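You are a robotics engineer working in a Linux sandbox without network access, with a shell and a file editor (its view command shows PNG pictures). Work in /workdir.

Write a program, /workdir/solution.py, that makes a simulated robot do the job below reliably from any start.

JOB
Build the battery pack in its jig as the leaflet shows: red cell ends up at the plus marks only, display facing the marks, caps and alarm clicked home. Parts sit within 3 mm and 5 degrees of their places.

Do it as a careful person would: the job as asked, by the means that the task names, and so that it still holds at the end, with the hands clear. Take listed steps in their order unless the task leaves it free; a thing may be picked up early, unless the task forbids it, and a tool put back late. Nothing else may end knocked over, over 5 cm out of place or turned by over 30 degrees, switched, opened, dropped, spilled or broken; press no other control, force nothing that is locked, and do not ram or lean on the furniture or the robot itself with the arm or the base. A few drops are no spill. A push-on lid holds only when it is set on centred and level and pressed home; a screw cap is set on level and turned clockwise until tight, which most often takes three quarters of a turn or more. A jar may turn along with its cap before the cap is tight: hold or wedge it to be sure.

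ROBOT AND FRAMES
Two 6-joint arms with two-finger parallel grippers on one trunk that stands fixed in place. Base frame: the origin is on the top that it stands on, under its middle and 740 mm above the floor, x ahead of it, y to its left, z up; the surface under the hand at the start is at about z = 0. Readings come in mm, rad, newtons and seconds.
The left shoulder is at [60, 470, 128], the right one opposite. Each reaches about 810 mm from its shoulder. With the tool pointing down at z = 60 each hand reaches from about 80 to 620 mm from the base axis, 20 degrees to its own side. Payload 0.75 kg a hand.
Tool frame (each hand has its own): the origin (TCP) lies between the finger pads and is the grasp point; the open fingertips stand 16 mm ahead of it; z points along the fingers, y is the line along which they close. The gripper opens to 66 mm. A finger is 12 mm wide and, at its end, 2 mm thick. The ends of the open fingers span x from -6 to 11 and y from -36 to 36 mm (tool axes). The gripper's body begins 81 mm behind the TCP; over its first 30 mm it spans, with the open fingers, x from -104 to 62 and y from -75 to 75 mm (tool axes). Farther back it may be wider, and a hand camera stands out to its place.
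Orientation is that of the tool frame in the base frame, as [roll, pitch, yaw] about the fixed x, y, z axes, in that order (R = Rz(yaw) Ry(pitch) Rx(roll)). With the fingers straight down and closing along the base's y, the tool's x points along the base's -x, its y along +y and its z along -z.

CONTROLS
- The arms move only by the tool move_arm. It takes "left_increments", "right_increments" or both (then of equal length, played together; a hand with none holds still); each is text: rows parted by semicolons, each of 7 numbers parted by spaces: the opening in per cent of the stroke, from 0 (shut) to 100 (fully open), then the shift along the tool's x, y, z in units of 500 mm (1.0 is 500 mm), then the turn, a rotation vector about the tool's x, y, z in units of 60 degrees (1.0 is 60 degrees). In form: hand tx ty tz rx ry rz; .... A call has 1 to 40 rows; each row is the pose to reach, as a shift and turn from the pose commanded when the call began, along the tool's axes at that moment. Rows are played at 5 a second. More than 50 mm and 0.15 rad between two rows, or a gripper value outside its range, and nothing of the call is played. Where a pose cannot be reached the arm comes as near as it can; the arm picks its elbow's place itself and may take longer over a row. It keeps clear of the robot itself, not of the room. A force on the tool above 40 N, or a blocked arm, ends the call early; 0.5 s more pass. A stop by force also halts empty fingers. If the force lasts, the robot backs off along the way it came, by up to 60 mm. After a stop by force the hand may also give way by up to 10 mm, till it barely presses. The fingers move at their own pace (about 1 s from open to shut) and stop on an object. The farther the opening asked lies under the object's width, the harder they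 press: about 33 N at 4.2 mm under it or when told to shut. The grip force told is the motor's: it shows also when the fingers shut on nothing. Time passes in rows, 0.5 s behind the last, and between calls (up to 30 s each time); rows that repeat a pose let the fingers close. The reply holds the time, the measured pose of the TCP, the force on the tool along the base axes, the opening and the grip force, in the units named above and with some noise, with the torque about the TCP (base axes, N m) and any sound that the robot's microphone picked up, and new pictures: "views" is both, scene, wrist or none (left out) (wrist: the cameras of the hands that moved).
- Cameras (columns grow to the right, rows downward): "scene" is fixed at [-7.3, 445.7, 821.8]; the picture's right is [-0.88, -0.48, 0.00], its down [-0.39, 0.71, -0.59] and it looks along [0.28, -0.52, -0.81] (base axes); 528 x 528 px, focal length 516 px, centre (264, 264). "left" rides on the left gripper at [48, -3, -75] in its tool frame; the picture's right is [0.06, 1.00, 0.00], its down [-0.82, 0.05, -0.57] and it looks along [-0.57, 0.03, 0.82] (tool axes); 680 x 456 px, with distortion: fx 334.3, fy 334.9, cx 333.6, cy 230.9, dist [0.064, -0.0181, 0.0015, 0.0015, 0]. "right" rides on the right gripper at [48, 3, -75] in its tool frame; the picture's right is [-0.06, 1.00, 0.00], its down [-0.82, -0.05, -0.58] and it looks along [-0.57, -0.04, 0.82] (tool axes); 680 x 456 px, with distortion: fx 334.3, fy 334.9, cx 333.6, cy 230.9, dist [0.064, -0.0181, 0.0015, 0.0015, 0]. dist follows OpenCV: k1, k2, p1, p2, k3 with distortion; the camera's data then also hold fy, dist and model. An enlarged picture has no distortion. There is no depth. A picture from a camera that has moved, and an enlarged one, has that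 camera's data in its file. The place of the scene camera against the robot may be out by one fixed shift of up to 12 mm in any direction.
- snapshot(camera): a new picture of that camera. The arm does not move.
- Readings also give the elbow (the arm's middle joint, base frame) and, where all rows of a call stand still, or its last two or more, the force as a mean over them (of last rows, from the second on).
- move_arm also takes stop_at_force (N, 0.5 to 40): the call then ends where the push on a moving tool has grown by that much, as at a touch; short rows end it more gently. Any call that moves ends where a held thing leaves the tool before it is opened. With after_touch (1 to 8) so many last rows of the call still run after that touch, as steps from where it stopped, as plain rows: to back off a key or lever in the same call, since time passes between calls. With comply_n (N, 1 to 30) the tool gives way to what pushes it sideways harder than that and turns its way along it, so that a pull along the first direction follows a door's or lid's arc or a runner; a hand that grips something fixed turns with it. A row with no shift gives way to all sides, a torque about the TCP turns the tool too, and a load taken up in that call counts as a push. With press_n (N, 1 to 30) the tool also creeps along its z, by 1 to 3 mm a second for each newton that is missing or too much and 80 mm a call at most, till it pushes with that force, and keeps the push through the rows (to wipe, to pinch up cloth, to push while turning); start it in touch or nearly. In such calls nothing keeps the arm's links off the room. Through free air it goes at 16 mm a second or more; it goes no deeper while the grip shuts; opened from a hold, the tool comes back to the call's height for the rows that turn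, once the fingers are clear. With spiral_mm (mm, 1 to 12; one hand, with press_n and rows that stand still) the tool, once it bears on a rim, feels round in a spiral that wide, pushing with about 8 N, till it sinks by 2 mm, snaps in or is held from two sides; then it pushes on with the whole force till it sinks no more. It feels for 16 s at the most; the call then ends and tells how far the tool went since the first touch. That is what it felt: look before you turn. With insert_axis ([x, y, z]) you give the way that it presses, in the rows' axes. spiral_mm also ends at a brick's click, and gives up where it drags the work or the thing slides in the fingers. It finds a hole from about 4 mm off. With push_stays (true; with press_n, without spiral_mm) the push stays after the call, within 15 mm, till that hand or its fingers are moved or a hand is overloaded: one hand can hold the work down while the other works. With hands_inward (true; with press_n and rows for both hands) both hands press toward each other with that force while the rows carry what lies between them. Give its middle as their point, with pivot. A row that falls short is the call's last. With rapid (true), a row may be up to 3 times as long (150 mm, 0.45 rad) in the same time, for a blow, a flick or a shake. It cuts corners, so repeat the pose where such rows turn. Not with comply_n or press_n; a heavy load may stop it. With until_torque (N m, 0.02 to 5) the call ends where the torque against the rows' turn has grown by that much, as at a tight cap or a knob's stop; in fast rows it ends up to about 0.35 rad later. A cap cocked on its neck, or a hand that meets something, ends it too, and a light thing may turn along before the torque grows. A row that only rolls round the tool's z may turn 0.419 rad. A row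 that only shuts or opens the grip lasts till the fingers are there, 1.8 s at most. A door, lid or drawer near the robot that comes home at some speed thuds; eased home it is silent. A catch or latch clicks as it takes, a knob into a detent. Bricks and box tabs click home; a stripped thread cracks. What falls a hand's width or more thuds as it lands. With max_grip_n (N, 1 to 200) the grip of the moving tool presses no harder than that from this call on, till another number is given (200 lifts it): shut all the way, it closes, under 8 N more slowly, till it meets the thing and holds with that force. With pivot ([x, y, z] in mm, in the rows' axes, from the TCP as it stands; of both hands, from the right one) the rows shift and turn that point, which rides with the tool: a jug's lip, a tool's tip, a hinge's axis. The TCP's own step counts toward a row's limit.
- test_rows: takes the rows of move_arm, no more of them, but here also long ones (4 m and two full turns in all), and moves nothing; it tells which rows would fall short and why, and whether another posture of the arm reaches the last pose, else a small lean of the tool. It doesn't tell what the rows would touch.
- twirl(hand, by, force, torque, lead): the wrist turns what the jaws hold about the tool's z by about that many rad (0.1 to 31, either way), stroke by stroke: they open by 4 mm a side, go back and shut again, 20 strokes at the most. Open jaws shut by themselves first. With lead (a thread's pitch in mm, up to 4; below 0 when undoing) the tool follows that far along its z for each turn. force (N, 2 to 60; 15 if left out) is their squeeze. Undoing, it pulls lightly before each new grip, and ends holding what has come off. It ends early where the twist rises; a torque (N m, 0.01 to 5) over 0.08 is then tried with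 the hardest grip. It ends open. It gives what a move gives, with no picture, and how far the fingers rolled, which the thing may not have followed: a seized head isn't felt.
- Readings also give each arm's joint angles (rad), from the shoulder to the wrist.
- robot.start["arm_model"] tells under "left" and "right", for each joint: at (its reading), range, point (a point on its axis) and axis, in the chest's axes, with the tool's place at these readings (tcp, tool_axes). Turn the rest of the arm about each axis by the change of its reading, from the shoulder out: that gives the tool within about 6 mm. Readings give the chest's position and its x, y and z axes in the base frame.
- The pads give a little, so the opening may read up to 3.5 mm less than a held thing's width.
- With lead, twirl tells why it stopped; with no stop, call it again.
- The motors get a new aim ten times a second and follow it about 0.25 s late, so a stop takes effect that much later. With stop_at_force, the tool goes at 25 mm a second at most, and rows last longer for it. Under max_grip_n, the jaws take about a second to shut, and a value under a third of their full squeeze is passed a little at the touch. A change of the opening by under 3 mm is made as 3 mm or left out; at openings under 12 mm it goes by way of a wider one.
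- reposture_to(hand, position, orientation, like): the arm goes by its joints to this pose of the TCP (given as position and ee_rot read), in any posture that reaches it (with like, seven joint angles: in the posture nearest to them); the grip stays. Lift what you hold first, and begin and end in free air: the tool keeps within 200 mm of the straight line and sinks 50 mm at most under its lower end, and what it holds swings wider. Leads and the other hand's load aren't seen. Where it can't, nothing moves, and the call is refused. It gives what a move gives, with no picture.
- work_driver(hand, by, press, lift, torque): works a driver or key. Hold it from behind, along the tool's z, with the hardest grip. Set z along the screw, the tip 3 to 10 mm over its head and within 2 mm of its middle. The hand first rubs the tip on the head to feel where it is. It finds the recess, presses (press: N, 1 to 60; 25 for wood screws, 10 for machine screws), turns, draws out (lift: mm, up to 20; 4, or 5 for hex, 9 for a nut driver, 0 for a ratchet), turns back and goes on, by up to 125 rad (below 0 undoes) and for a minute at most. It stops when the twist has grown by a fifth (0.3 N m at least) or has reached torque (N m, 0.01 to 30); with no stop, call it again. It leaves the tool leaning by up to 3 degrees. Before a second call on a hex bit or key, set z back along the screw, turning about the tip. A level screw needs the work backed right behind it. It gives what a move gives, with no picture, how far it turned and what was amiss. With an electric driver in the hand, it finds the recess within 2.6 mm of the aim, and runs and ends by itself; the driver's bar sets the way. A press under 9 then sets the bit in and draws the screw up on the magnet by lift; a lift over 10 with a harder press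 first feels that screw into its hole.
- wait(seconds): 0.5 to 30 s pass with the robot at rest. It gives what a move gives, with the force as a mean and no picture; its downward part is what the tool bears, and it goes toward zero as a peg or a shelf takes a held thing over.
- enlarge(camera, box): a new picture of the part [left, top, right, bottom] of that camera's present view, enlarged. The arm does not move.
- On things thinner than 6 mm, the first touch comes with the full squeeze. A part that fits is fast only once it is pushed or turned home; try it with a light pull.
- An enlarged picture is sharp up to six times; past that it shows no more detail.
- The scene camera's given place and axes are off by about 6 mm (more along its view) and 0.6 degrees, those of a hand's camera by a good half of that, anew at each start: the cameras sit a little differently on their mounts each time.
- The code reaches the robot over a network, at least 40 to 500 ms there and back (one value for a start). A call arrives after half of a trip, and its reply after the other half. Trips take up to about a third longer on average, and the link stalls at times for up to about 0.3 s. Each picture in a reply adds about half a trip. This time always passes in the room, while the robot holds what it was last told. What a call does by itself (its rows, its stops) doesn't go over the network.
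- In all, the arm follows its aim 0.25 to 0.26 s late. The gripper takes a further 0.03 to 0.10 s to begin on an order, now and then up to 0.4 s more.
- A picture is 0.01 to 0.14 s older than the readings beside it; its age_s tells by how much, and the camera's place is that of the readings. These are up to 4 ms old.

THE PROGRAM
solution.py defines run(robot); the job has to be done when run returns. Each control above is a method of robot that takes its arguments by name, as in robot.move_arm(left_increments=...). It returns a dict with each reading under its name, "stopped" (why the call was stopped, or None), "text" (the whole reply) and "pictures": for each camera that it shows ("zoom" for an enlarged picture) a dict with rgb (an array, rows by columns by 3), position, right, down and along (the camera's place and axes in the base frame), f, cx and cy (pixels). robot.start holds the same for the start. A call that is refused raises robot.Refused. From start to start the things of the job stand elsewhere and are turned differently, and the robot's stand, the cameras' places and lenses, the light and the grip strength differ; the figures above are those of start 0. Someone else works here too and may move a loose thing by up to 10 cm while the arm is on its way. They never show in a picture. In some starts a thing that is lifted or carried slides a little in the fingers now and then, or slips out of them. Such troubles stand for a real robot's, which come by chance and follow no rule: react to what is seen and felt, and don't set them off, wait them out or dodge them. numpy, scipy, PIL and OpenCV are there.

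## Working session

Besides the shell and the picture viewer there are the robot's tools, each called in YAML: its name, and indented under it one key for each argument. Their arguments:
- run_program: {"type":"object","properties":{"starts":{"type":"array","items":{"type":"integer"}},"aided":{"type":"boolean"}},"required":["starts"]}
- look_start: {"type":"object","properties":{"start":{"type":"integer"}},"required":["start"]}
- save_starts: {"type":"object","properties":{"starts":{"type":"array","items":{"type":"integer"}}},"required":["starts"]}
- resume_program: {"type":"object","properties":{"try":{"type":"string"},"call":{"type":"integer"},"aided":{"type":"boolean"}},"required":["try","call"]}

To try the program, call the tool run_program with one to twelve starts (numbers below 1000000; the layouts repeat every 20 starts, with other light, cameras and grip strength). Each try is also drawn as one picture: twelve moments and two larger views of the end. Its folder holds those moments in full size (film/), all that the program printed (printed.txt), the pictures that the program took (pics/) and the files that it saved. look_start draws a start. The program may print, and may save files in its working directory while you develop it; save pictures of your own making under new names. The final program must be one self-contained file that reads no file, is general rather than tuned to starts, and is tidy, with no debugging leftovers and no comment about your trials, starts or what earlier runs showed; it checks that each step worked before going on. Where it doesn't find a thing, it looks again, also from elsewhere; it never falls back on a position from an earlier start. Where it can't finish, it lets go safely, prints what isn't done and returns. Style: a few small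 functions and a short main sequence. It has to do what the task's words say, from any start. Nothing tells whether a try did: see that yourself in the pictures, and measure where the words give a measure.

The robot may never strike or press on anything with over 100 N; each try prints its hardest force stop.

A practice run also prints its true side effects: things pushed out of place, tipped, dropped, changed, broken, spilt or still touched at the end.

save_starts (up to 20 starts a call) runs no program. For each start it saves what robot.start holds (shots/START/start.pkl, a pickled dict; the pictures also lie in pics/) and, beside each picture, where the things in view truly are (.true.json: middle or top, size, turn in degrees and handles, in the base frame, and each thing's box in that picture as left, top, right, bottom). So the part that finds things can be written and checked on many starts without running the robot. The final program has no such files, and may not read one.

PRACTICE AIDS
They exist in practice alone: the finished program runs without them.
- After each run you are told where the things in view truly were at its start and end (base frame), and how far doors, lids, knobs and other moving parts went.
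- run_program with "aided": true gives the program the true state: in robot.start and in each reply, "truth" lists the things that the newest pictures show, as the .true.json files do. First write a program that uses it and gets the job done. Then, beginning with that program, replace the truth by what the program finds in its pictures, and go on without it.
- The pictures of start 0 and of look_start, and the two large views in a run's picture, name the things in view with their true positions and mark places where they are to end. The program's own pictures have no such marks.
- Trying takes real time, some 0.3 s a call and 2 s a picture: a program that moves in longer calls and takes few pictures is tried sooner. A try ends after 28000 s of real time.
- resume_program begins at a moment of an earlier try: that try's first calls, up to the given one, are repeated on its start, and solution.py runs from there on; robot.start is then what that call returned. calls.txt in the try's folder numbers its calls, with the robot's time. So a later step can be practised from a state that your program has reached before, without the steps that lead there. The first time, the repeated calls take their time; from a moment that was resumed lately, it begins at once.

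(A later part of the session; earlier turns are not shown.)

run_program:
  starts: [470,471,472,473,474,475,476,477,478,479]

```text
start 470: the program ran to its end; ended at 2198 s after 1315 calls; force stops 0; side effects: none; picture: runs/033_start470/film.png
truly, at the start (base frame, mm): battery cell middle [206.0, 217.0, 44.0], turned 25.0 degrees; battery cell middle [265.0, 117.0, 44.0], turned -65.0 degrees; battery cell middle [325.0, 162.0, 44.0], turned -40.0 degrees; battery cell middle [265.0, 162.0, 44.0], turned -15.0 degrees; battery cell middle [325.0, 117.0, 44.0], turned 10.0 degrees; battery cell middle [325.0, 207.0, 44.0], turned 35.0 degrees; cell spacer middle [398.0, 130.0, 17.0], turned 97.0 degrees; contact board middle [347.0, -71.0, 26.0], turned -103.0 degrees; lock cap middle [171.0, -58.0, 7.0], turned 138.0 degrees; lock cap middle [210.0, -140.0, 16.0], turned -85.0 degrees; socket cap middle [145.0, -177.0, 7.0], turned 38.0 degrees; voltage alarm middle [246.0, -123.0, 16.0], turned -73.0 degrees; cell case middle [282.0, -25.0, 52.0], turned -90.0 degrees; green project board middle [327.0, -25.0, 12.0], turned -90.0 degrees; blue club t-shirt middle [342.0, 426.0, 39.0], its own corners (two of the hem, then the upper outer ends) [[347.0, 507.0, 6.0], [365.0, 431.0, 5.0], [244.0, 410.0, 5.0], [415.0, 487.0, 7.0]], the middle of its top edge [289.0, 334.0, 6.0], 17% lying open; battery pack leaflet middle [565.0, -5.0, 133.0], turned -90.0 degrees
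truly, at the end (base frame, mm): battery cell middle [283.0, -63.0, 48.0], turned 109.0 degrees; battery cell middle [283.0, -38.0, 48.0], turned 86.0 degrees; battery cell middle [283.0, -13.0, 48.0], turned 167.0 degrees; battery cell middle [283.0, 12.0, 48.0], turned 146.0 degrees; battery cell middle [283.0, 37.0, 48.0], turned -54.0 degrees; battery cell middle [283.0, -88.0, 48.0], turned 69.0 degrees; cell spacer middle [283.0, -25.0, 75.0], turned -90.0 degrees; contact board middle [283.0, -25.0, 92.0], turned -90.0 degrees; lock cap middle [283.0, -109.0, 94.0], turned 5.0 degrees; lock cap middle [283.0, 58.0, 94.0], turned 0.0 degrees; socket cap middle [283.0, 15.0, 102.0], turned 90.0 degrees; voltage alarm middle [283.0, -57.0, 102.0], turned -90.0 degrees; blue club t-shirt middle [342.0, 426.0, 39.0], its own corners (two of the hem, then the upper outer ends) [[347.0, 507.0, 6.0], [365.0, 431.0, 5.0], [244.0, 410.0, 5.0], [415.0, 487.0, 7.0]], the middle of its top edge [289.0, 334.0, 6.0], 17% lying open; shirt tub middle [332.0, 435.0, 43.0], turned 180.0 degrees; landing pad middle [307.0, -463.0, 24.0], its own corners [[316.0, -469.0, 1.0], [233.0, -375.0, 10.0], [296.0, -412.0, 90.0], [411.0, -577.0, 1.0]], 19% lying open; cell case middle [283.0, -25.0, 52.0], turned -90.0 degrees
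The pack is built.

start 471: the program ran to its end; ended at 2271 s after 1574 calls; force stops 0; side effects: none; picture: runs/033_start471/film.png
truly, at the start (base frame, mm): battery cell middle [209.0, 206.0, 44.0], turned 18.0 degrees; battery cell middle [265.0, 117.0, 44.0], turned -65.0 degrees; battery cell middle [386.0, 182.0, 44.0], turned 101.0 degrees; battery cell middle [265.0, 162.0, 44.0], turned -15.0 degrees; battery cell middle [393.0, 89.0, 44.0], turned 117.0 degrees; battery cell middle [325.0, 207.0, 44.0], turned 35.0 degrees; cell spacer middle [158.0, -106.0, 13.0], turned -62.0 degrees; contact board middle [423.0, -137.0, 27.0], turned -90.0 degrees; lock cap middle [290.0, -175.0, 16.0], turned 13.0 degrees; lock cap middle [255.0, -210.0, 16.0], turned -30.0 degrees; socket cap middle [160.0, -258.0, 7.0], turned 38.0 degrees; voltage alarm middle [313.0, -233.0, 16.0], turned 79.0 degrees; cell case middle [282.0, -25.0, 52.0], turned -90.0 degrees; green project board middle [327.0, -25.0, 12.0], turned -90.0 degrees; blue club t-shirt middle [342.0, 426.0, 39.0], its own corners (two of the hem, then the upper outer ends) [[346.0, 507.0, 6.0], [365.0, 431.0, 5.0], [243.0, 410.0, 5.0], [415.0, 487.0, 7.0]], the middle of its top edge [289.0, 334.0, 6.0], 17% lying open; shirt tub middle [332.0, 435.0, 43.0], turned -180.0 degrees
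truly, at the end (base frame, mm): battery cell middle [283.0, -61.0, 48.0], turned 52.0 degrees; battery cell middle [283.0, -36.0, 48.0], turned -52.0 degrees; battery cell middle [283.0, -12.0, 48.0], turned -168.0 degrees; battery cell middle [283.0, 13.0, 48.0], turned -142.0 degrees; battery cell middle [283.0, 38.0, 48.0], turned -147.0 degrees; battery cell middle [283.0, -87.0, 48.0], turned 112.0 degrees; cell spacer middle [283.0, -24.0, 75.0], turned 90.0 degrees; contact board middle [283.0, -24.0, 92.0], turned -90.0 degrees; lock cap middle [283.0, 59.0, 94.0], turned -32.0 degrees; lock cap middle [283.0, -108.0, 94.0], turned -24.0 degrees; socket cap middle [283.0, 16.0, 102.0], turned 90.0 degrees; voltage alarm middle [283.0, -56.0, 102.0], turned -90.0 degrees; blue club t-shirt middle [342.0, 426.0, 39.0], its own corners (two of the hem, then the upper outer ends) [[346.0, 507.0, 6.0], [365.0, 431.0, 5.0], [243.0, 410.0, 5.0], [415.0, 487.0, 7.0]], the middle of its top edge [289.0, 334.0, 6.0], 17% lying open; shirt tub middle [332.0, 435.0, 43.0], turned -180.0 degrees; landing pad middle [308.0, -463.0, 24.0], its own corners [[316.0, -469.0, 1.0], [233.0, -375.0, 10.0], [296.0, -412.0, 90.0], [411.0, -577.0, 1.0]], 19% lying open; cell case middle [283.0, -24.0, 52.0], turned -90.0 degrees
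The pack is built.

start 472: the program ran to its end; ended at 1491 s after 1067 calls; force stops 0; side effects: none; picture: runs/033_start472/film.png
truly, at the start (base frame, mm): battery cell middle [153.0, 154.0, 35.0], turned 153.0 degrees; battery cell middle [265.0, 67.0, 44.0], turned -65.0 degrees; battery cell middle [393.0, 99.0, 44.0], turned -73.0 degrees; battery cell middle [265.0, 112.0, 44.0], turned -15.0 degrees; battery cell middle [394.0, 60.0, 44.0], turned 97.0 degrees; battery cell middle [325.0, 157.0, 44.0], turned 35.0 degrees; cell spacer middle [363.0, -187.0, 26.0], turned -90.0 degrees; contact board middle [302.0, -367.0, 14.0], turned 171.0 degrees; lock cap middle [209.0, -152.0, 16.0], turned -19.0 degrees; lock cap middle [163.0, -216.0, 7.0], turned -14.0 degrees; socket cap middle [113.0, -210.0, 7.0], turned -73.0 degrees; voltage alarm middle [315.0, -199.0, 16.0], turned 3.0 degrees; cell case middle [282.0, -75.0, 52.0], turned -90.0 degrees; green project board middle [327.0, -75.0, 12.0], turned -90.0 degrees; blue club t-shirt middle [342.0, 376.0, 39.0], its own corners (two of the hem, then the upper outer ends) [[346.0, 457.0, 6.0], [365.0, 381.0, 5.0], [244.0, 360.0, 5.0], [415.0, 437.0, 7.0]], the middle of its top edge [289.0, 284.0, 6.0], 17% lying open; battery pack leaflet middle [595.0, -103.0, 133.0], turned -95.0 degrees
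truly, at the end (base frame, mm): battery cell middle [283.0, -62.0, 48.0], turned 101.0 degrees; battery cell middle [283.0, -137.0, 48.0], turned 102.0 degrees; battery cell middle [283.0, -12.0, 48.0], turned -78.0 degrees; battery cell middle [283.0, -87.0, 48.0], turned -91.0 degrees; battery cell middle [283.0, -112.0, 48.0], turned 125.0 degrees; battery cell middle [282.0, -37.0, 48.0], turned 75.0 degrees; cell spacer middle [283.0, -74.0, 75.0], turned -90.0 degrees; contact board middle [282.0, -74.0, 92.0], turned -90.0 degrees; lock cap middle [283.0, -158.0, 94.0], turned 49.0 degrees; lock cap middle [282.0, 9.0, 94.0], turned -146.0 degrees; socket cap middle [282.0, -34.0, 102.0], turned 90.0 degrees; voltage alarm middle [282.0, -106.0, 102.0], turned -89.0 degrees; blue club t-shirt middle [342.0, 376.0, 39.0], its own corners (two of the hem, then the upper outer ends) [[346.0, 457.0, 6.0], [365.0, 381.0, 5.0], [244.0, 360.0, 5.0], [415.0, 437.0, 7.0]], the middle of its top edge [289.0, 284.0, 6.0], 17% lying open; shirt tub middle [332.0, 385.0, 43.0], turned -180.0 degrees; landing pad middle [308.0, -513.0, 24.0], its own corners [[316.0, -519.0, 1.0], [233.0, -425.0, 10.0], [296.0, -462.0, 90.0], [411.0, -627.0, 1.0]], 19% lying open; cell case middle [282.0, -74.0, 52.0], turned -90.0 degrees
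The pack is built.

start 473: the program ran to its end; ended at 1617 s after 1209 calls; force stops 0; side effects: none; picture: runs/033_start473/film.png
truly, at the start (base frame, mm): battery cell middle [143.0, 281.0, 35.0], turned -43.0 degrees; battery cell middle [265.0, 117.0, 44.0], turned -65.0 degrees; battery cell middle [325.0, 162.0, 44.0], turned -40.0 degrees; battery cell middle [265.0, 162.0, 44.0], turned -15.0 degrees; battery cell middle [325.0, 117.0, 44.0], turned 10.0 degrees; battery cell middle [325.0, 207.0, 44.0], turned 35.0 degrees; cell spacer middle [374.0, -195.0, 26.0], turned -92.0 degrees; contact board middle [423.0, -137.0, 27.0], turned -90.0 degrees; lock cap middle [105.0, -25.0, 7.0], turned -85.0 degrees; lock cap middle [187.0, -189.0, 8.0], turned 83.0 degrees; socket cap middle [205.0, -274.0, 16.0], turned -173.0 degrees; voltage alarm middle [256.0, -210.0, 16.0], turned 90.0 degrees; cell case middle [282.0, -25.0, 52.0], turned -90.0 degrees; green project board middle [327.0, -25.0, 12.0], turned -90.0 degrees; battery pack leaflet middle [594.0, -21.0, 133.0], turned -89.0 degrees; blue club t-shirt middle [342.0, 426.0, 39.0], its own corners (two of the hem, then the upper outer ends) [[346.0, 507.0, 6.0], [365.0, 431.0, 5.0], [243.0, 410.0, 5.0], [415.0, 487.0, 7.0]], the middle of its top edge [289.0, 334.0, 6.0], 17% lying open
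truly, at the end (base frame, mm): battery cell middle [283.0, 38.0, 48.0], turned 73.0 degrees; battery cell middle [283.0, -37.0, 48.0], turned -63.0 degrees; battery cell middle [283.0, -62.0, 48.0], turned -20.0 degrees; battery cell middle [283.0, -87.0, 48.0], turned 32.0 degrees; battery cell middle [283.0, -12.0, 48.0], turned 101.0 degrees; battery cell middle [283.0, 13.0, 48.0], turned 24.0 degrees; cell spacer middle [283.0, -25.0, 75.0], turned 90.0 degrees; contact board middle [283.0, -24.0, 92.0], turned -90.0 degrees; lock cap middle [283.0, 59.0, 94.0], turned -26.0 degrees; lock cap middle [283.0, -108.0, 94.0], turned -53.0 degrees; socket cap middle [283.0, 16.0, 102.0], turned 89.0 degrees; voltage alarm middle [283.0, -56.0, 102.0], turned -90.0 degrees; shirt tub middle [332.0, 435.0, 43.0], turned -180.0 degrees; landing pad middle [308.0, -463.0, 24.0], its own corners [[316.0, -469.0, 1.0], [233.0, -375.0, 10.0], [296.0, -412.0, 90.0], [411.0, -577.0, 1.0]], 19% lying open; cell case middle [283.0, -25.0, 52.0], turned -90.0 degrees; green project board middle [327.0, -25.0, 12.0], turned -90.0 degrees
The pack is built.

start 474: the program ran to its end; ended at 1756 s after 1197 calls; force stops 0; side effects: none; picture: runs/033_start474/film.png
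truly, at the start (base frame, mm): battery cell middle [162.0, 154.0, 35.0], turned 178.0 degrees; battery cell middle [265.0, 117.0, 44.0], turned -65.0 degrees; battery cell middle [325.0, 162.0, 44.0], turned -40.0 degrees; battery cell middle [265.0, 162.0, 44.0], turned -15.0 degrees; battery cell middle [350.0, 108.0, 44.0], turned 55.0 degrees; battery cell middle [325.0, 207.0, 44.0], turned 35.0 degrees; cell spacer middle [186.0, -30.0, 15.0], turned 107.0 degrees; contact board middle [423.0, -137.0, 27.0], turned -90.0 degrees; lock cap middle [100.0, -67.0, 7.0], turned 23.0 degrees; lock cap middle [13.0, -104.0, 7.0], turned -117.0 degrees; socket cap middle [192.0, -257.0, 12.0], turned -180.0 degrees; voltage alarm middle [285.0, -215.0, 25.0], turned -90.0 degrees; cell case middle [282.0, -25.0, 52.0], turned -90.0 degrees; green project board middle [327.0, -25.0, 12.0], turned -90.0 degrees; battery pack leaflet middle [587.0, -3.0, 133.0], turned -90.0 degrees; blue club t-shirt middle [342.0, 426.0, 39.0], its own corners (two of the hem, then the upper outer ends) [[347.0, 507.0, 6.0], [365.0, 431.0, 5.0], [244.0, 410.0, 5.0], [415.0, 487.0, 7.0]], the middle of its top edge [289.0, 334.0, 6.0], 17% lying open
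truly, at the end (base frame, mm): battery cell middle [283.0, 38.0, 48.0], turned 82.0 degrees; battery cell middle [283.0, -88.0, 48.0], turned 171.0 degrees; battery cell middle [283.0, -13.0, 48.0], turned -174.0 degrees; battery cell middle [283.0, 13.0, 48.0], turned -106.0 degrees; battery cell middle [283.0, -63.0, 48.0], turned 116.0 degrees; battery cell middle [283.0, -37.0, 48.0], turned 51.0 degrees; cell spacer middle [283.0, -25.0, 75.0], turned 90.0 degrees; contact board middle [283.0, -25.0, 92.0], turned -90.0 degrees; lock cap middle [283.0, 59.0, 94.0], turned -73.0 degrees; lock cap middle [283.0, -108.0, 94.0], turned -153.0 degrees; socket cap middle [283.0, 15.0, 102.0], turned 90.0 degrees; voltage alarm middle [283.0, -57.0, 102.0], turned -90.0 degrees; blue club t-shirt middle [342.0, 426.0, 39.0], its own corners (two of the hem, then the upper outer ends) [[347.0, 507.0, 6.0], [365.0, 431.0, 5.0], [244.0, 410.0, 5.0], [415.0, 487.0, 7.0]], the middle of its top edge [289.0, 334.0, 6.0], 17% lying open; shirt tub middle [332.0, 435.0, 43.0], turned 180.0 degrees; landing pad middle [307.0, -463.0, 24.0], its own corners [[316.0, -469.0, 1.0], [233.0, -375.0, 10.0], [296.0, -412.0, 90.0], [411.0, -577.0, 1.0]], 19% lying open; cell case middle [283.0, -25.0, 52.0], turned -90.0 degrees
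The pack is built.

start 475: the program ran to its end; ended at 1606 s after 1193 calls; force stops 0; side effects: none; picture: runs/033_start475/film.png
truly, at the start (base frame, mm): battery cell middle [206.0, 236.0, 44.0], turned 81.0 degrees; battery cell middle [265.0, 117.0, 44.0], turned -65.0 degrees; battery cell middle [383.0, 181.0, 44.0], turned 63.0 degrees; battery cell middle [265.0, 162.0, 44.0], turned -15.0 degrees; battery cell middle [374.0, 125.0, 44.0], turned 103.0 degrees; battery cell middle [325.0, 207.0, 44.0], turned 35.0 degrees; cell spacer middle [142.0, 69.0, 13.0], turned -54.0 degrees; contact board middle [423.0, -137.0, 27.0], turned -90.0 degrees; lock cap middle [216.0, -124.0, 16.0], turned 83.0 degrees; lock cap middle [91.0, -174.0, 7.0], turned 16.0 degrees; socket cap middle [139.0, -206.0, 7.0], turned -58.0 degrees; voltage alarm middle [307.0, -217.0, 17.0], turned 68.0 degrees; cell case middle [282.0, -25.0, 52.0], turned -90.0 degrees; blue club t-shirt middle [342.0, 426.0, 39.0], its own corners (two of the hem, then the upper outer ends) [[347.0, 507.0, 6.0], [365.0, 431.0, 5.0], [244.0, 410.0, 5.0], [415.0, 487.0, 7.0]], the middle of its top edge [289.0, 334.0, 6.0], 17% lying open; green project board middle [327.0, -25.0, 12.0], turned -90.0 degrees; shirt tub middle [332.0, 435.0, 43.0], turned 180.0 degrees
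truly, at the end (base frame, mm): battery cell middle [281.0, 37.0, 48.0], turned -82.0 degrees; battery cell middle [282.0, -89.0, 48.0], turned -56.0 degrees; battery cell middle [282.0, -13.0, 48.0], turned -99.0 degrees; battery cell middle [282.0, 12.0, 48.0], turned -70.0 degrees; battery cell middle [282.0, -64.0, 48.0], turned 143.0 degrees; battery cell middle [282.0, -38.0, 48.0], turned 74.0 degrees; cell spacer middle [282.0, -26.0, 75.0], turned -90.0 degrees; contact board middle [281.0, -26.0, 92.0], turned -90.0 degrees; lock cap middle [282.0, 58.0, 94.0], turned 171.0 degrees; lock cap middle [282.0, -109.0, 94.0], turned 62.0 degrees; socket cap middle [281.0, 14.0, 102.0], turned 90.0 degrees; voltage alarm middle [281.0, -58.0, 102.0], turned -90.0 degrees; blue club t-shirt middle [342.0, 426.0, 39.0], its own corners (two of the hem, then the upper outer ends) [[347.0, 507.0, 6.0], [365.0, 431.0, 5.0], [244.0, 410.0, 5.0], [415.0, 487.0, 7.0]], the middle of its top edge [289.0, 334.0, 6.0], 17% lying open; landing pad middle [307.0, -463.0, 24.0], its own corners [[316.0, -469.0, 1.0], [233.0, -375.0, 10.0], [296.0, -412.0, 90.0], [411.0, -577.0, 1.0]], 19% lying open; shirt tub middle [332.0, 435.0, 43.0], turned 180.0 degrees; cell case middle [282.0, -26.0, 52.0], turned -90.0 degrees
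The pack is built.

start 476: the program ran to its end; ended at 2628 s after 1475 calls; force stops 0; side effects: none; picture: runs/033_start476/film.png
truly, at the start (base frame, mm): battery cell middle [302.0, 335.0, 10.0], turned 0.0 degrees; battery cell middle [265.0, 167.0, 44.0], turned -65.0 degrees; battery cell middle [373.0, 185.0, 44.0], turned 13.0 degrees; battery cell middle [265.0, 212.0, 44.0], turned -15.0 degrees; battery cell middle [412.0, 150.0, 44.0], turned 167.0 degrees; battery cell middle [325.0, 257.0, 44.0], turned 35.0 degrees; cell spacer middle [368.0, -23.0, 25.0], turned 98.0 degrees; contact board middle [423.0, -87.0, 27.0], turned -90.0 degrees; lock cap middle [238.0, -52.0, 16.0], turned 146.0 degrees; lock cap middle [183.0, -69.0, 7.0], turned -141.0 degrees; socket cap middle [248.0, -229.0, 16.0], turned 86.0 degrees; voltage alarm middle [308.0, -147.0, 16.0], turned -58.0 degrees; cell case middle [282.0, 25.0, 52.0], turned -90.0 degrees; green project board middle [327.0, 25.0, 12.0], turned -90.0 degrees; battery pack leaflet middle [588.0, 36.0, 133.0], turned -83.0 degrees; blue club t-shirt middle [342.0, 478.0, 39.0], its own corners (two of the hem, then the upper outer ends) [[347.0, 559.0, 6.0], [365.0, 483.0, 5.0], [243.0, 462.0, 5.0], [415.0, 539.0, 7.0]], the middle of its top edge [289.0, 386.0, 6.0], 17% lying open
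truly, at the end (base frame, mm): battery cell middle [282.0, 86.0, 48.0], turned -6.0 degrees; battery cell middle [282.0, -38.0, 48.0], turned -69.0 degrees; battery cell middle [282.0, 37.0, 48.0], turned 70.0 degrees; battery cell middle [282.0, 61.0, 48.0], turned 21.0 degrees; battery cell middle [282.0, -13.0, 48.0], turned -6.0 degrees; battery cell middle [282.0, 11.0, 48.0], turned -106.0 degrees; cell spacer middle [282.0, 24.0, 75.0], turned 90.0 degrees; contact board middle [282.0, 24.0, 92.0], turned -90.0 degrees; lock cap middle [282.0, 108.0, 94.0], turned 58.0 degrees; lock cap middle [282.0, -59.0, 94.0], turned -57.0 degrees; socket cap middle [282.0, 64.0, 102.0], turned 90.0 degrees; voltage alarm middle [282.0, -8.0, 102.0], turned -90.0 degrees; blue club t-shirt middle [342.0, 478.0, 39.0], its own corners (two of the hem, then the upper outer ends) [[347.0, 559.0, 6.0], [365.0, 483.0, 5.0], [243.0, 462.0, 5.0], [415.0, 539.0, 7.0]], the middle of its top edge [289.0, 386.0, 6.0], 17% lying open; landing pad middle [307.0, -413.0, 24.0], its own corners [[316.0, -419.0, 1.0], [233.0, -325.0, 10.0], [296.0, -362.0, 90.0], [411.0, -527.0, 1.0]], 19% lying open; shirt tub middle [332.0, 488.0, 43.0], turned 180.0 degrees; cell case middle [282.0, 24.0, 52.0], turned -90.0 degrees
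The pack is built.

start 477: the program ran to its end; ended at 1656 s after 1209 calls; force stops 0; side effects: none; picture: runs/033_start477/film.png
truly, at the start (base frame, mm): battery cell middle [226.0, 208.0, 44.0], turned 140.0 degrees; battery cell middle [265.0, 117.0, 44.0], turned -65.0 degrees; battery cell middle [325.0, 162.0, 44.0], turned -40.0 degrees; battery cell middle [265.0, 162.0, 44.0], turned -15.0 degrees; battery cell middle [399.0, 100.0, 44.0], turned 14.0 degrees; battery cell middle [325.0, 207.0, 44.0], turned 35.0 degrees; cell spacer middle [363.0, -137.0, 26.0], turned -90.0 degrees; contact board middle [423.0, -137.0, 27.0], turned -90.0 degrees; lock cap middle [229.0, -109.0, 16.0], turned -76.0 degrees; lock cap middle [133.0, -125.0, 7.0], turned 2.0 degrees; socket cap middle [231.0, -296.0, 16.0], turned -143.0 degrees; voltage alarm middle [312.0, -235.0, 16.0], turned -71.0 degrees; cell case middle [282.0, -25.0, 52.0], turned -90.0 degrees; green project board middle [327.0, -25.0, 12.0], turned -90.0 degrees; battery pack leaflet middle [573.0, -44.0, 133.0], turned -88.0 degrees; blue club t-shirt middle [342.0, 426.0, 39.0], its own corners (two of the hem, then the upper outer ends) [[347.0, 507.0, 6.0], [365.0, 431.0, 5.0], [244.0, 410.0, 5.0], [415.0, 487.0, 7.0]], the middle of its top edge [289.0, 334.0, 6.0], 17% lying open
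truly, at the end (base frame, mm): battery cell middle [282.0, -63.0, 48.0], turned 85.0 degrees; battery cell middle [282.0, -39.0, 48.0], turned -41.0 degrees; battery cell middle [282.0, 37.0, 48.0], turned -74.0 degrees; battery cell middle [282.0, 11.0, 48.0], turned 59.0 degrees; battery cell middle [282.0, -13.0, 48.0], turned -3.0 degrees; battery cell middle [283.0, -89.0, 48.0], turned 76.0 degrees; cell spacer middle [282.0, -26.0, 75.0], turned -90.0 degrees; contact board middle [282.0, -26.0, 92.0], turned -90.0 degrees; lock cap middle [282.0, -109.0, 94.0], turned 17.0 degrees; lock cap middle [282.0, 58.0, 94.0], turned -112.0 degrees; socket cap middle [282.0, 14.0, 102.0], turned 90.0 degrees; voltage alarm middle [282.0, -58.0, 102.0], turned -89.0 degrees; blue club t-shirt middle [342.0, 426.0, 39.0], its own corners (two of the hem, then the upper outer ends) [[347.0, 507.0, 6.0], [365.0, 431.0, 5.0], [244.0, 410.0, 5.0], [415.0, 487.0, 7.0]], the middle of its top edge [289.0, 334.0, 6.0], 17% lying open; shirt tub middle [332.0, 435.0, 43.0], turned 180.0 degrees; landing pad middle [307.0, -463.0, 24.0], its own corners [[316.0, -469.0, 1.0], [233.0, -375.0, 10.0], [296.0, -412.0, 90.0], [411.0, -577.0, 1.0]], 19% lying open; cell case middle [282.0, -26.0, 52.0], turned -90.0 degrees
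The pack is built.

start 478: the program ran to its end; ended at 1832 s after 1290 calls; force stops 0; side effects: none; picture: runs/033_start478/film.png
truly, at the start (base frame, mm): battery cell middle [210.0, 227.0, 44.0], turned -99.0 degrees; battery cell middle [265.0, 117.0, 44.0], turned -65.0 degrees; battery cell middle [388.0, 148.0, 44.0], turned 87.0 degrees; battery cell middle [265.0, 162.0, 44.0], turned -15.0 degrees; battery cell middle [360.0, 105.0, 44.0], turned -160.0 degrees; battery cell middle [325.0, 207.0, 44.0], turned 35.0 degrees; cell spacer middle [363.0, -137.0, 26.0], turned -90.0 degrees; contact board middle [423.0, -137.0, 27.0], turned -90.0 degrees; lock cap middle [162.0, -147.0, 7.0], turned -151.0 degrees; lock cap middle [186.0, -245.0, 8.0], turned 86.0 degrees; socket cap middle [140.0, -231.0, 7.0], turned -141.0 degrees; voltage alarm middle [309.0, -153.0, 16.0], turned -59.0 degrees; cell case middle [282.0, -25.0, 52.0], turned -90.0 degrees; green project board middle [327.0, -25.0, 12.0], turned -90.0 degrees; battery pack leaflet middle [589.0, -54.0, 133.0], turned -90.0 degrees; blue club t-shirt middle [342.0, 426.0, 39.0], its own corners (two of the hem, then the upper outer ends) [[346.0, 507.0, 6.0], [365.0, 431.0, 5.0], [243.0, 410.0, 5.0], [415.0, 487.0, 7.0]], the middle of its top edge [289.0, 334.0, 6.0], 17% lying open
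truly, at the end (base frame, mm): battery cell middle [283.0, 38.0, 48.0], turned 170.0 degrees; battery cell middle [283.0, 13.0, 48.0], turned 38.0 degrees; battery cell middle [283.0, -62.0, 48.0], turned 120.0 degrees; battery cell middle [283.0, -37.0, 48.0], turned 5.0 degrees; battery cell middle [283.0, -12.0, 48.0], turned 71.0 degrees; battery cell middle [283.0, -87.0, 48.0], turned -65.0 degrees; cell spacer middle [283.0, -24.0, 75.0], turned -90.0 degrees; contact board middle [283.0, -24.0, 92.0], turned -90.0 degrees; lock cap middle [283.0, 59.0, 94.0], turned -26.0 degrees; lock cap middle [283.0, -108.0, 94.0], turned -46.0 degrees; socket cap middle [283.0, 16.0, 102.0], turned 90.0 degrees; voltage alarm middle [283.0, -56.0, 102.0], turned -90.0 degrees; blue club t-shirt middle [342.0, 426.0, 39.0], its own corners (two of the hem, then the upper outer ends) [[346.0, 507.0, 6.0], [365.0, 431.0, 5.0], [243.0, 410.0, 5.0], [415.0, 487.0, 7.0]], the middle of its top edge [289.0, 334.0, 6.0], 17% lying open; shirt tub middle [332.0, 435.0, 43.0], turned -180.0 degrees; landing pad middle [308.0, -463.0, 24.0], its own corners [[316.0, -469.0, 1.0], [233.0, -375.0, 10.0], [296.0, -412.0, 90.0], [411.0, -577.0, 1.0]], 19% lying open; cell case middle [283.0, -24.0, 52.0], turned -90.0 degrees
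Trying again: the socket cap is not where it was.
The pack is built.

start 479: the program ran to its end; ended at 2000 s after 1411 calls; force stops 0; side effects: none; picture: runs/033_start479/film.png
truly, at the start (base frame, mm): battery cell middle [204.0, 280.0, 35.0], turned -91.0 degrees; battery cell middle [265.0, 117.0, 44.0], turned -65.0 degrees; battery cell middle [325.0, 162.0, 44.0], turned -40.0 degrees; battery cell middle [265.0, 162.0, 44.0], turned -15.0 degrees; battery cell middle [325.0, 117.0, 44.0], turned 10.0 degrees; battery cell middle [325.0, 207.0, 44.0], turned 35.0 degrees; cell spacer middle [205.0, -28.0, 17.0], turned -97.0 degrees; contact board middle [381.0, 68.0, 18.0], turned -99.0 degrees; lock cap middle [117.0, -144.0, 7.0], turned 34.0 degrees; lock cap middle [265.0, -229.0, 16.0], turned 13.0 degrees; socket cap middle [147.0, -283.0, 7.0], turned 22.0 degrees; voltage alarm middle [308.0, -228.0, 16.0], turned -106.0 degrees; cell case middle [282.0, -25.0, 52.0], turned -90.0 degrees; green project board middle [327.0, -25.0, 12.0], turned -90.0 degrees; blue club t-shirt middle [342.0, 426.0, 39.0], its own corners (two of the hem, then the upper outer ends) [[346.0, 507.0, 6.0], [365.0, 431.0, 5.0], [243.0, 410.0, 5.0], [415.0, 487.0, 7.0]], the middle of its top edge [289.0, 334.0, 6.0], 17% lying open; battery pack leaflet middle [583.0, 1.0, 133.0], turned -88.0 degrees
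truly, at the end (base frame, mm): battery cell middle [283.0, 38.0, 48.0], turned -65.0 degrees; battery cell middle [283.0, -37.0, 48.0], turned -41.0 degrees; battery cell middle [283.0, -62.0, 48.0], turned -8.0 degrees; battery cell middle [283.0, -87.0, 48.0], turned -34.0 degrees; battery cell middle [283.0, -12.0, 48.0], turned 51.0 degrees; battery cell middle [283.0, 13.0, 48.0], turned -9.0 degrees; cell spacer middle [283.0, -25.0, 75.0], turned -90.0 degrees; contact board middle [283.0, -24.0, 92.0], turned -90.0 degrees; lock cap middle [283.0, 59.0, 94.0], turned -77.0 degrees; lock cap middle [283.0, -108.0, 94.0], turned 61.0 degrees; socket cap middle [283.0, 16.0, 102.0], turned 90.0 degrees; voltage alarm middle [283.0, -56.0, 102.0], turned -90.0 degrees; blue club t-shirt middle [342.0, 426.0, 39.0], its own corners (two of the hem, then the upper outer ends) [[346.0, 507.0, 6.0], [365.0, 431.0, 5.0], [243.0, 410.0, 5.0], [415.0, 487.0, 7.0]], the middle of its top edge [289.0, 334.0, 6.0], 17% lying open; landing pad middle [308.0, -463.0, 24.0], its own corners [[316.0, -469.0, 1.0], [233.0, -375.0, 10.0], [296.0, -412.0, 90.0], [411.0, -577.0, 1.0]], 19% lying open; shirt tub middle [332.0, 435.0, 43.0], turned -180.0 degrees; cell case middle [283.0, -25.0, 52.0], turned -90.0 degrees
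Trying again: the left arm was stopped (stopped in row 2 (left hand): the held thing left the tool; the commanded pose is now the measured one).
The pack is built.
```

```bash
cd /workdir && cmp solution.py dev/final_033.py && echo same; ls -d runs/033*; cat dev/poles.py; python dev/poles.py runs/033_start47*; ls runs/033_start479 runs/033_start479/film; cat runs/033_start47*/printed.txt
```

```text
same
runs/033_start470
runs/033_start471
runs/033_start472
runs/033_start473
runs/033_start474
runs/033_start475
runs/033_start476
runs/033_start477
runs/033_start478
runs/033_start479
"""python dev/poles.py run... -> /tmp/m.png: the close-up after seating each cell, one row a run."""
import sys, glob, os, cv2, numpy as np
rows=[]
for run in sys.argv[1:]:
    P=sorted(glob.glob(run+'/pics/*.png'),key=lambda f:int(os.path.basename(f).split('_')[0]))
    n=[int(os.path.basename(f).split('_')[0]) for f in P]
    S=[P[i] for i in range(1,len(P)) if 'zoom' in P[i] and 'zoom' in P[i-1] and n[i]-n[i-1]>22][:7]
    ims=[cv2.resize(cv2.imread(f),(210,141),interpolation=cv2.INTER_AREA) for f in S]
    for im,f in zip(ims,S): cv2.putText(im,run.split('start')[-1]+' '+os.path.basename(f).split('_')[0],(3,14),0,0.5,(255,255,255),2)
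    rows.append(np.hstack(ims+[0*ims[0]]*(7-len(ims))))
cv2.imwrite('/tmp/m.png',np.vstack(rows))
runs/033_start479:
calls.txt
film
film.png
pics
printed.txt
solution.py

runs/033_start479/film:
00_0s.png
01_53s.png
02_106s.png
03_206s.png
04_319s.png
05_501s.png
06_760s.png
07_938s.png
08_1109s.png
09_1365s.png
10_1700s.png
11_2000s.png
The pack is built.
The pack is built.
The pack is built.
The pack is built.
The pack is built.
The pack is built.
The pack is built.
The pack is built.
Trying again: the socket cap is not where it was.
The pack is built.
Trying again: the left arm was stopped (stopped in row 2 (left hand): the held thing left the tool; the commanded pose is now the measured one).
The pack is built.
```

View /tmp/m.png

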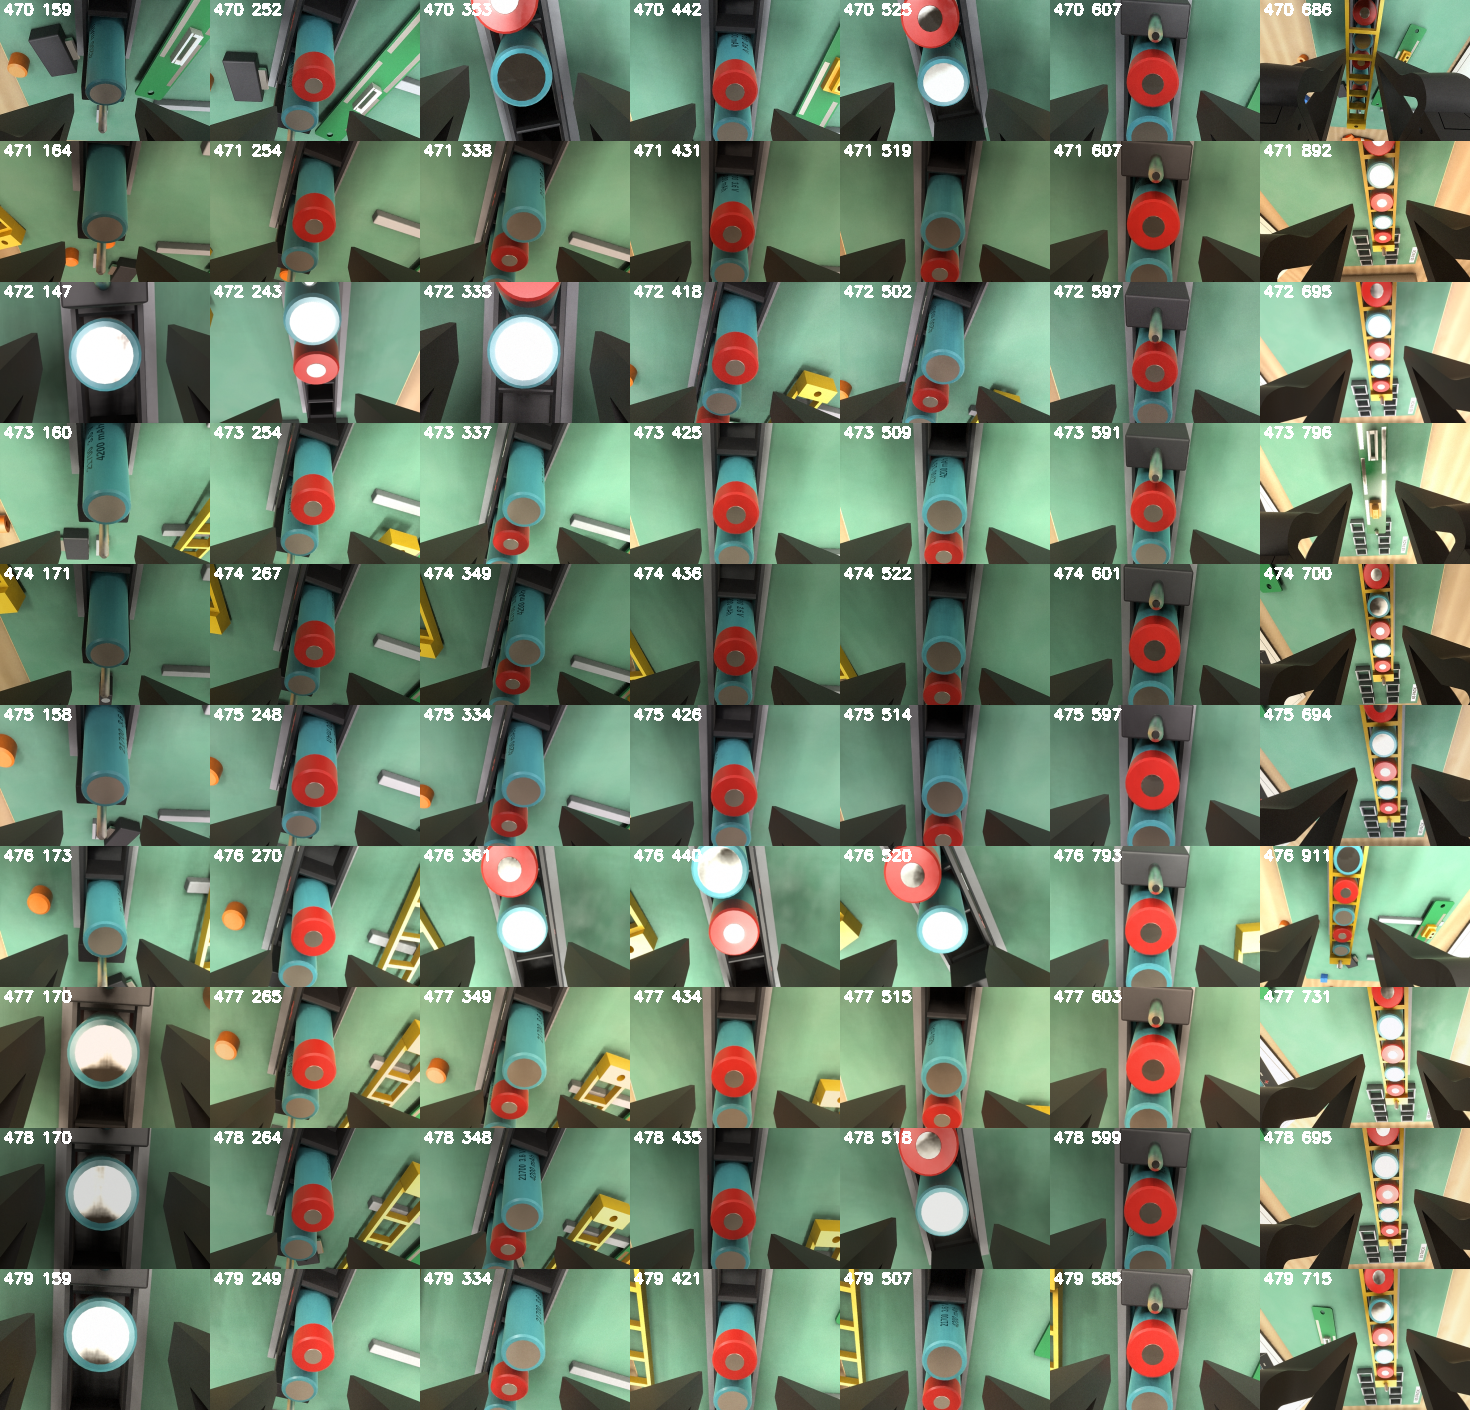

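View /workdir/runs/033_start479/film.png

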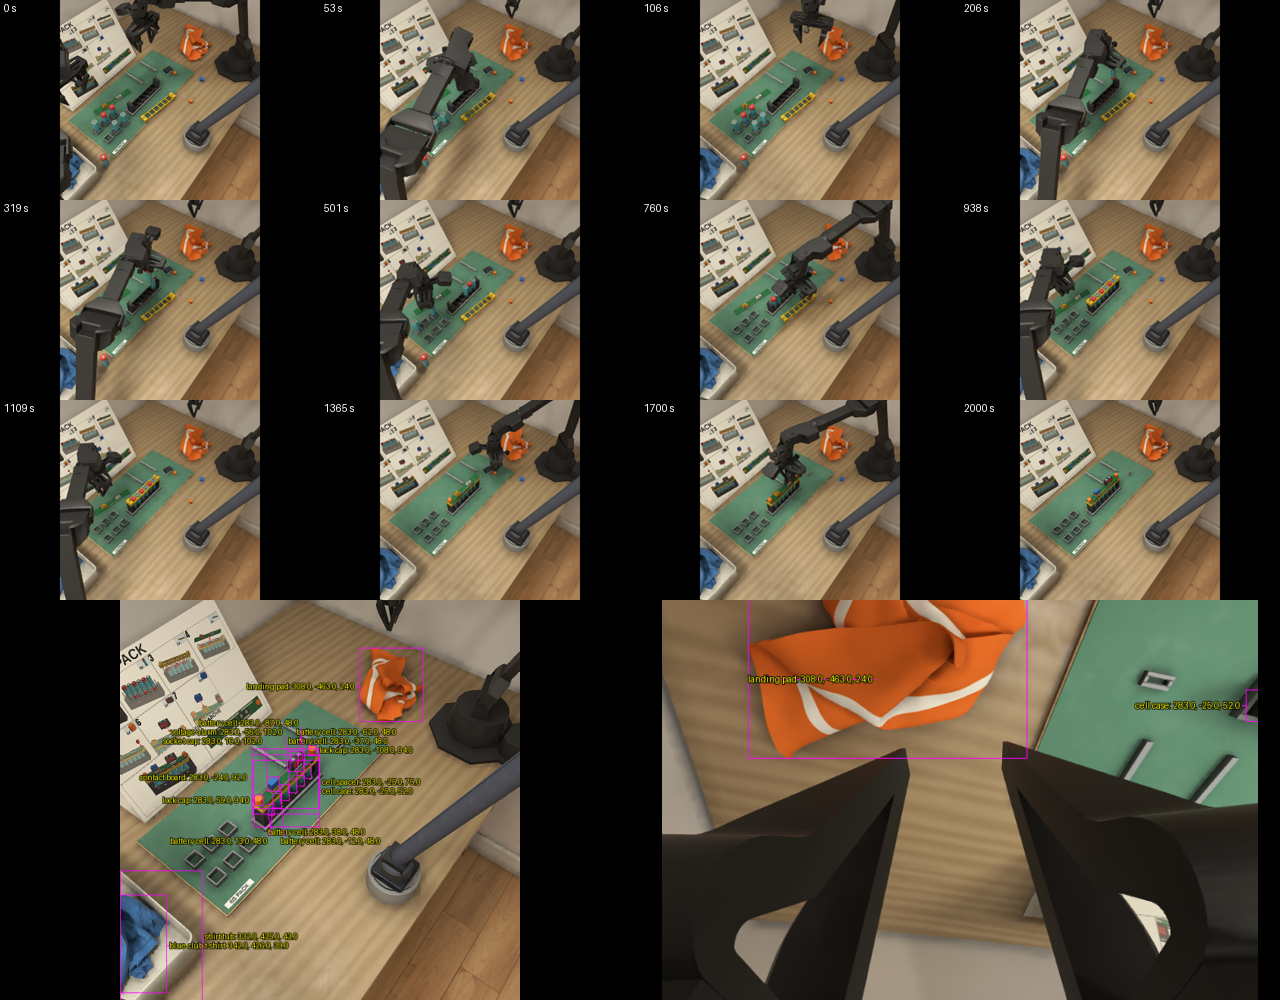

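```bash
cd /workdir && head -5 runs/033_start479/calls.txt | cut -c1-250; for s in 470 471 472 473 474 475 476 477 478 479; do echo $s $(grep -c -i "thud" runs/033_start$s/calls.txt) $(grep -c -i "click" runs/033_start$s/calls.txt) $(grep -c -i "left the tool" runs/033_start$s/calls.txt); done; grep -n -i "left the tool" runs/033_start479/calls.txt | cut -c1-300; sed -n '/^def run/,$p' solution.py; head -30 solution.py
```

```text
1 3.6 s move_arm
2 5.0 s move_arm
3 5.9 s move_arm
4 10.4 s move_arm
5 12.1 s move_arm
470 0 0 0
471 0 0 0
472 0 0 0
473 0 0 0
474 0 0 0
475 0 0 0
476 0 0 0
477 0 0 0
478 0 0 0
479 0 0 0
def run(robot):
    bench, setbacks = Bench(robot), (Trouble, robot.Refused, ValueError)
    troubles, in_doubt = 0, True
    while bench.todo and troubles < 8:
        try:
            if in_doubt:
                free_hands(bench)
                look_around(bench)
            install(bench, *bench.todo[0], troubles > 0)
            in_doubt, troubles = False, 0
        except setbacks as trouble:
            print(f"Trying again: {trouble}.")
            in_doubt, troubles = True, troubles + 1
    finish(bench, setbacks)
"""Builds the battery pack in its jig, in the leaflet's order.

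The board and the parts are modelled as boxes and cylinders and fitted to the pictures. Each sighting of
the board also tells an arm where it truly is. A part is measured before the grasp and again in the
fingers, sunk into its seat by feel, and checked by its click or in a picture. After any setback the
hands are freed and the whole bench is searched anew.
"""
from functools import lru_cache
from itertools import product

import cv2
import numpy as np
from numpy.linalg import inv, norm
from scipy.ndimage import gaussian_filter1d, maximum_filter1d
from scipy.spatial.transform import Rotation

X, Y, Z = np.eye(3)
RNG = np.random.default_rng(0)


class Trouble(Exception):
    """A step that did not work out."""


# ---------------------------------------------------------------- poses
# 4 x 4 matrices in mm, angles in degrees. These functions also take stacks of them.

def pose(shift=(0, 0, 0), rot=np.eye(3)):
    out = np.zeros(np.broadcast_shapes(np.shape(shift)[:-1], rot.shape[:-2]) + (4, 4))
    out[..., :3, :3], out[..., :3, 3], out[..., 3, 3] = rot, shift, 1
```

```bash
cd /workdir && python - <<'E'
import glob, os, cv2, numpy as np
run='runs/033_start479'
t={int(l.split()[0]):float(l.split()[1]) for l in open(run+'/calls.txt') if l[0].isdigit()}
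P=sorted(glob.glob(run+'/pics/*.png'),key=lambda f:int(os.path.basename(f).split('_')[0]))
S=[f for f in P if 880<t.get(int(os.path.basename(f).split('_')[0]),0)<1260]
print(len(S))
S=S[:48]
ims=[]
for f in S:
    im=cv2.resize(cv2.imread(f),(240,161),interpolation=cv2.INTER_AREA)
    n=int(os.path.basename(f).split('_')[0])
    cv2.putText(im,f"{os.path.basename(f)[:-4]} {t[n]:.0f}s",(3,14),0,0.45,(255,255,255),1)
    ims.append(im)
while len(ims)%6: ims.append(0*ims[0])
cv2.imwrite('/tmp/m.png',np.vstack([np.hstack(ims[i:i+6]) for i in range(0,len(ims),6)]))
rows=[]
for s in (470,471,476):
    F=sorted(glob.glob(f'runs/033_start{s}/film/*.png'))
    r=[]
    for f in F:
        im=cv2.resize(cv2.imread(f),(250,250),interpolation=cv2.INTER_AREA)
        cv2.putText(im,f"{s} {os.path.basename(f)[3:-4]}",(3,14),0,0.5,(255,255,255),2); r.append(im)
    rows+= [np.hstack(r[:6]),np.hstack(r[6:12])]
cv2.imwrite('/tmp/m2.png',np.vstack(rows))
E
```

```text
29
```

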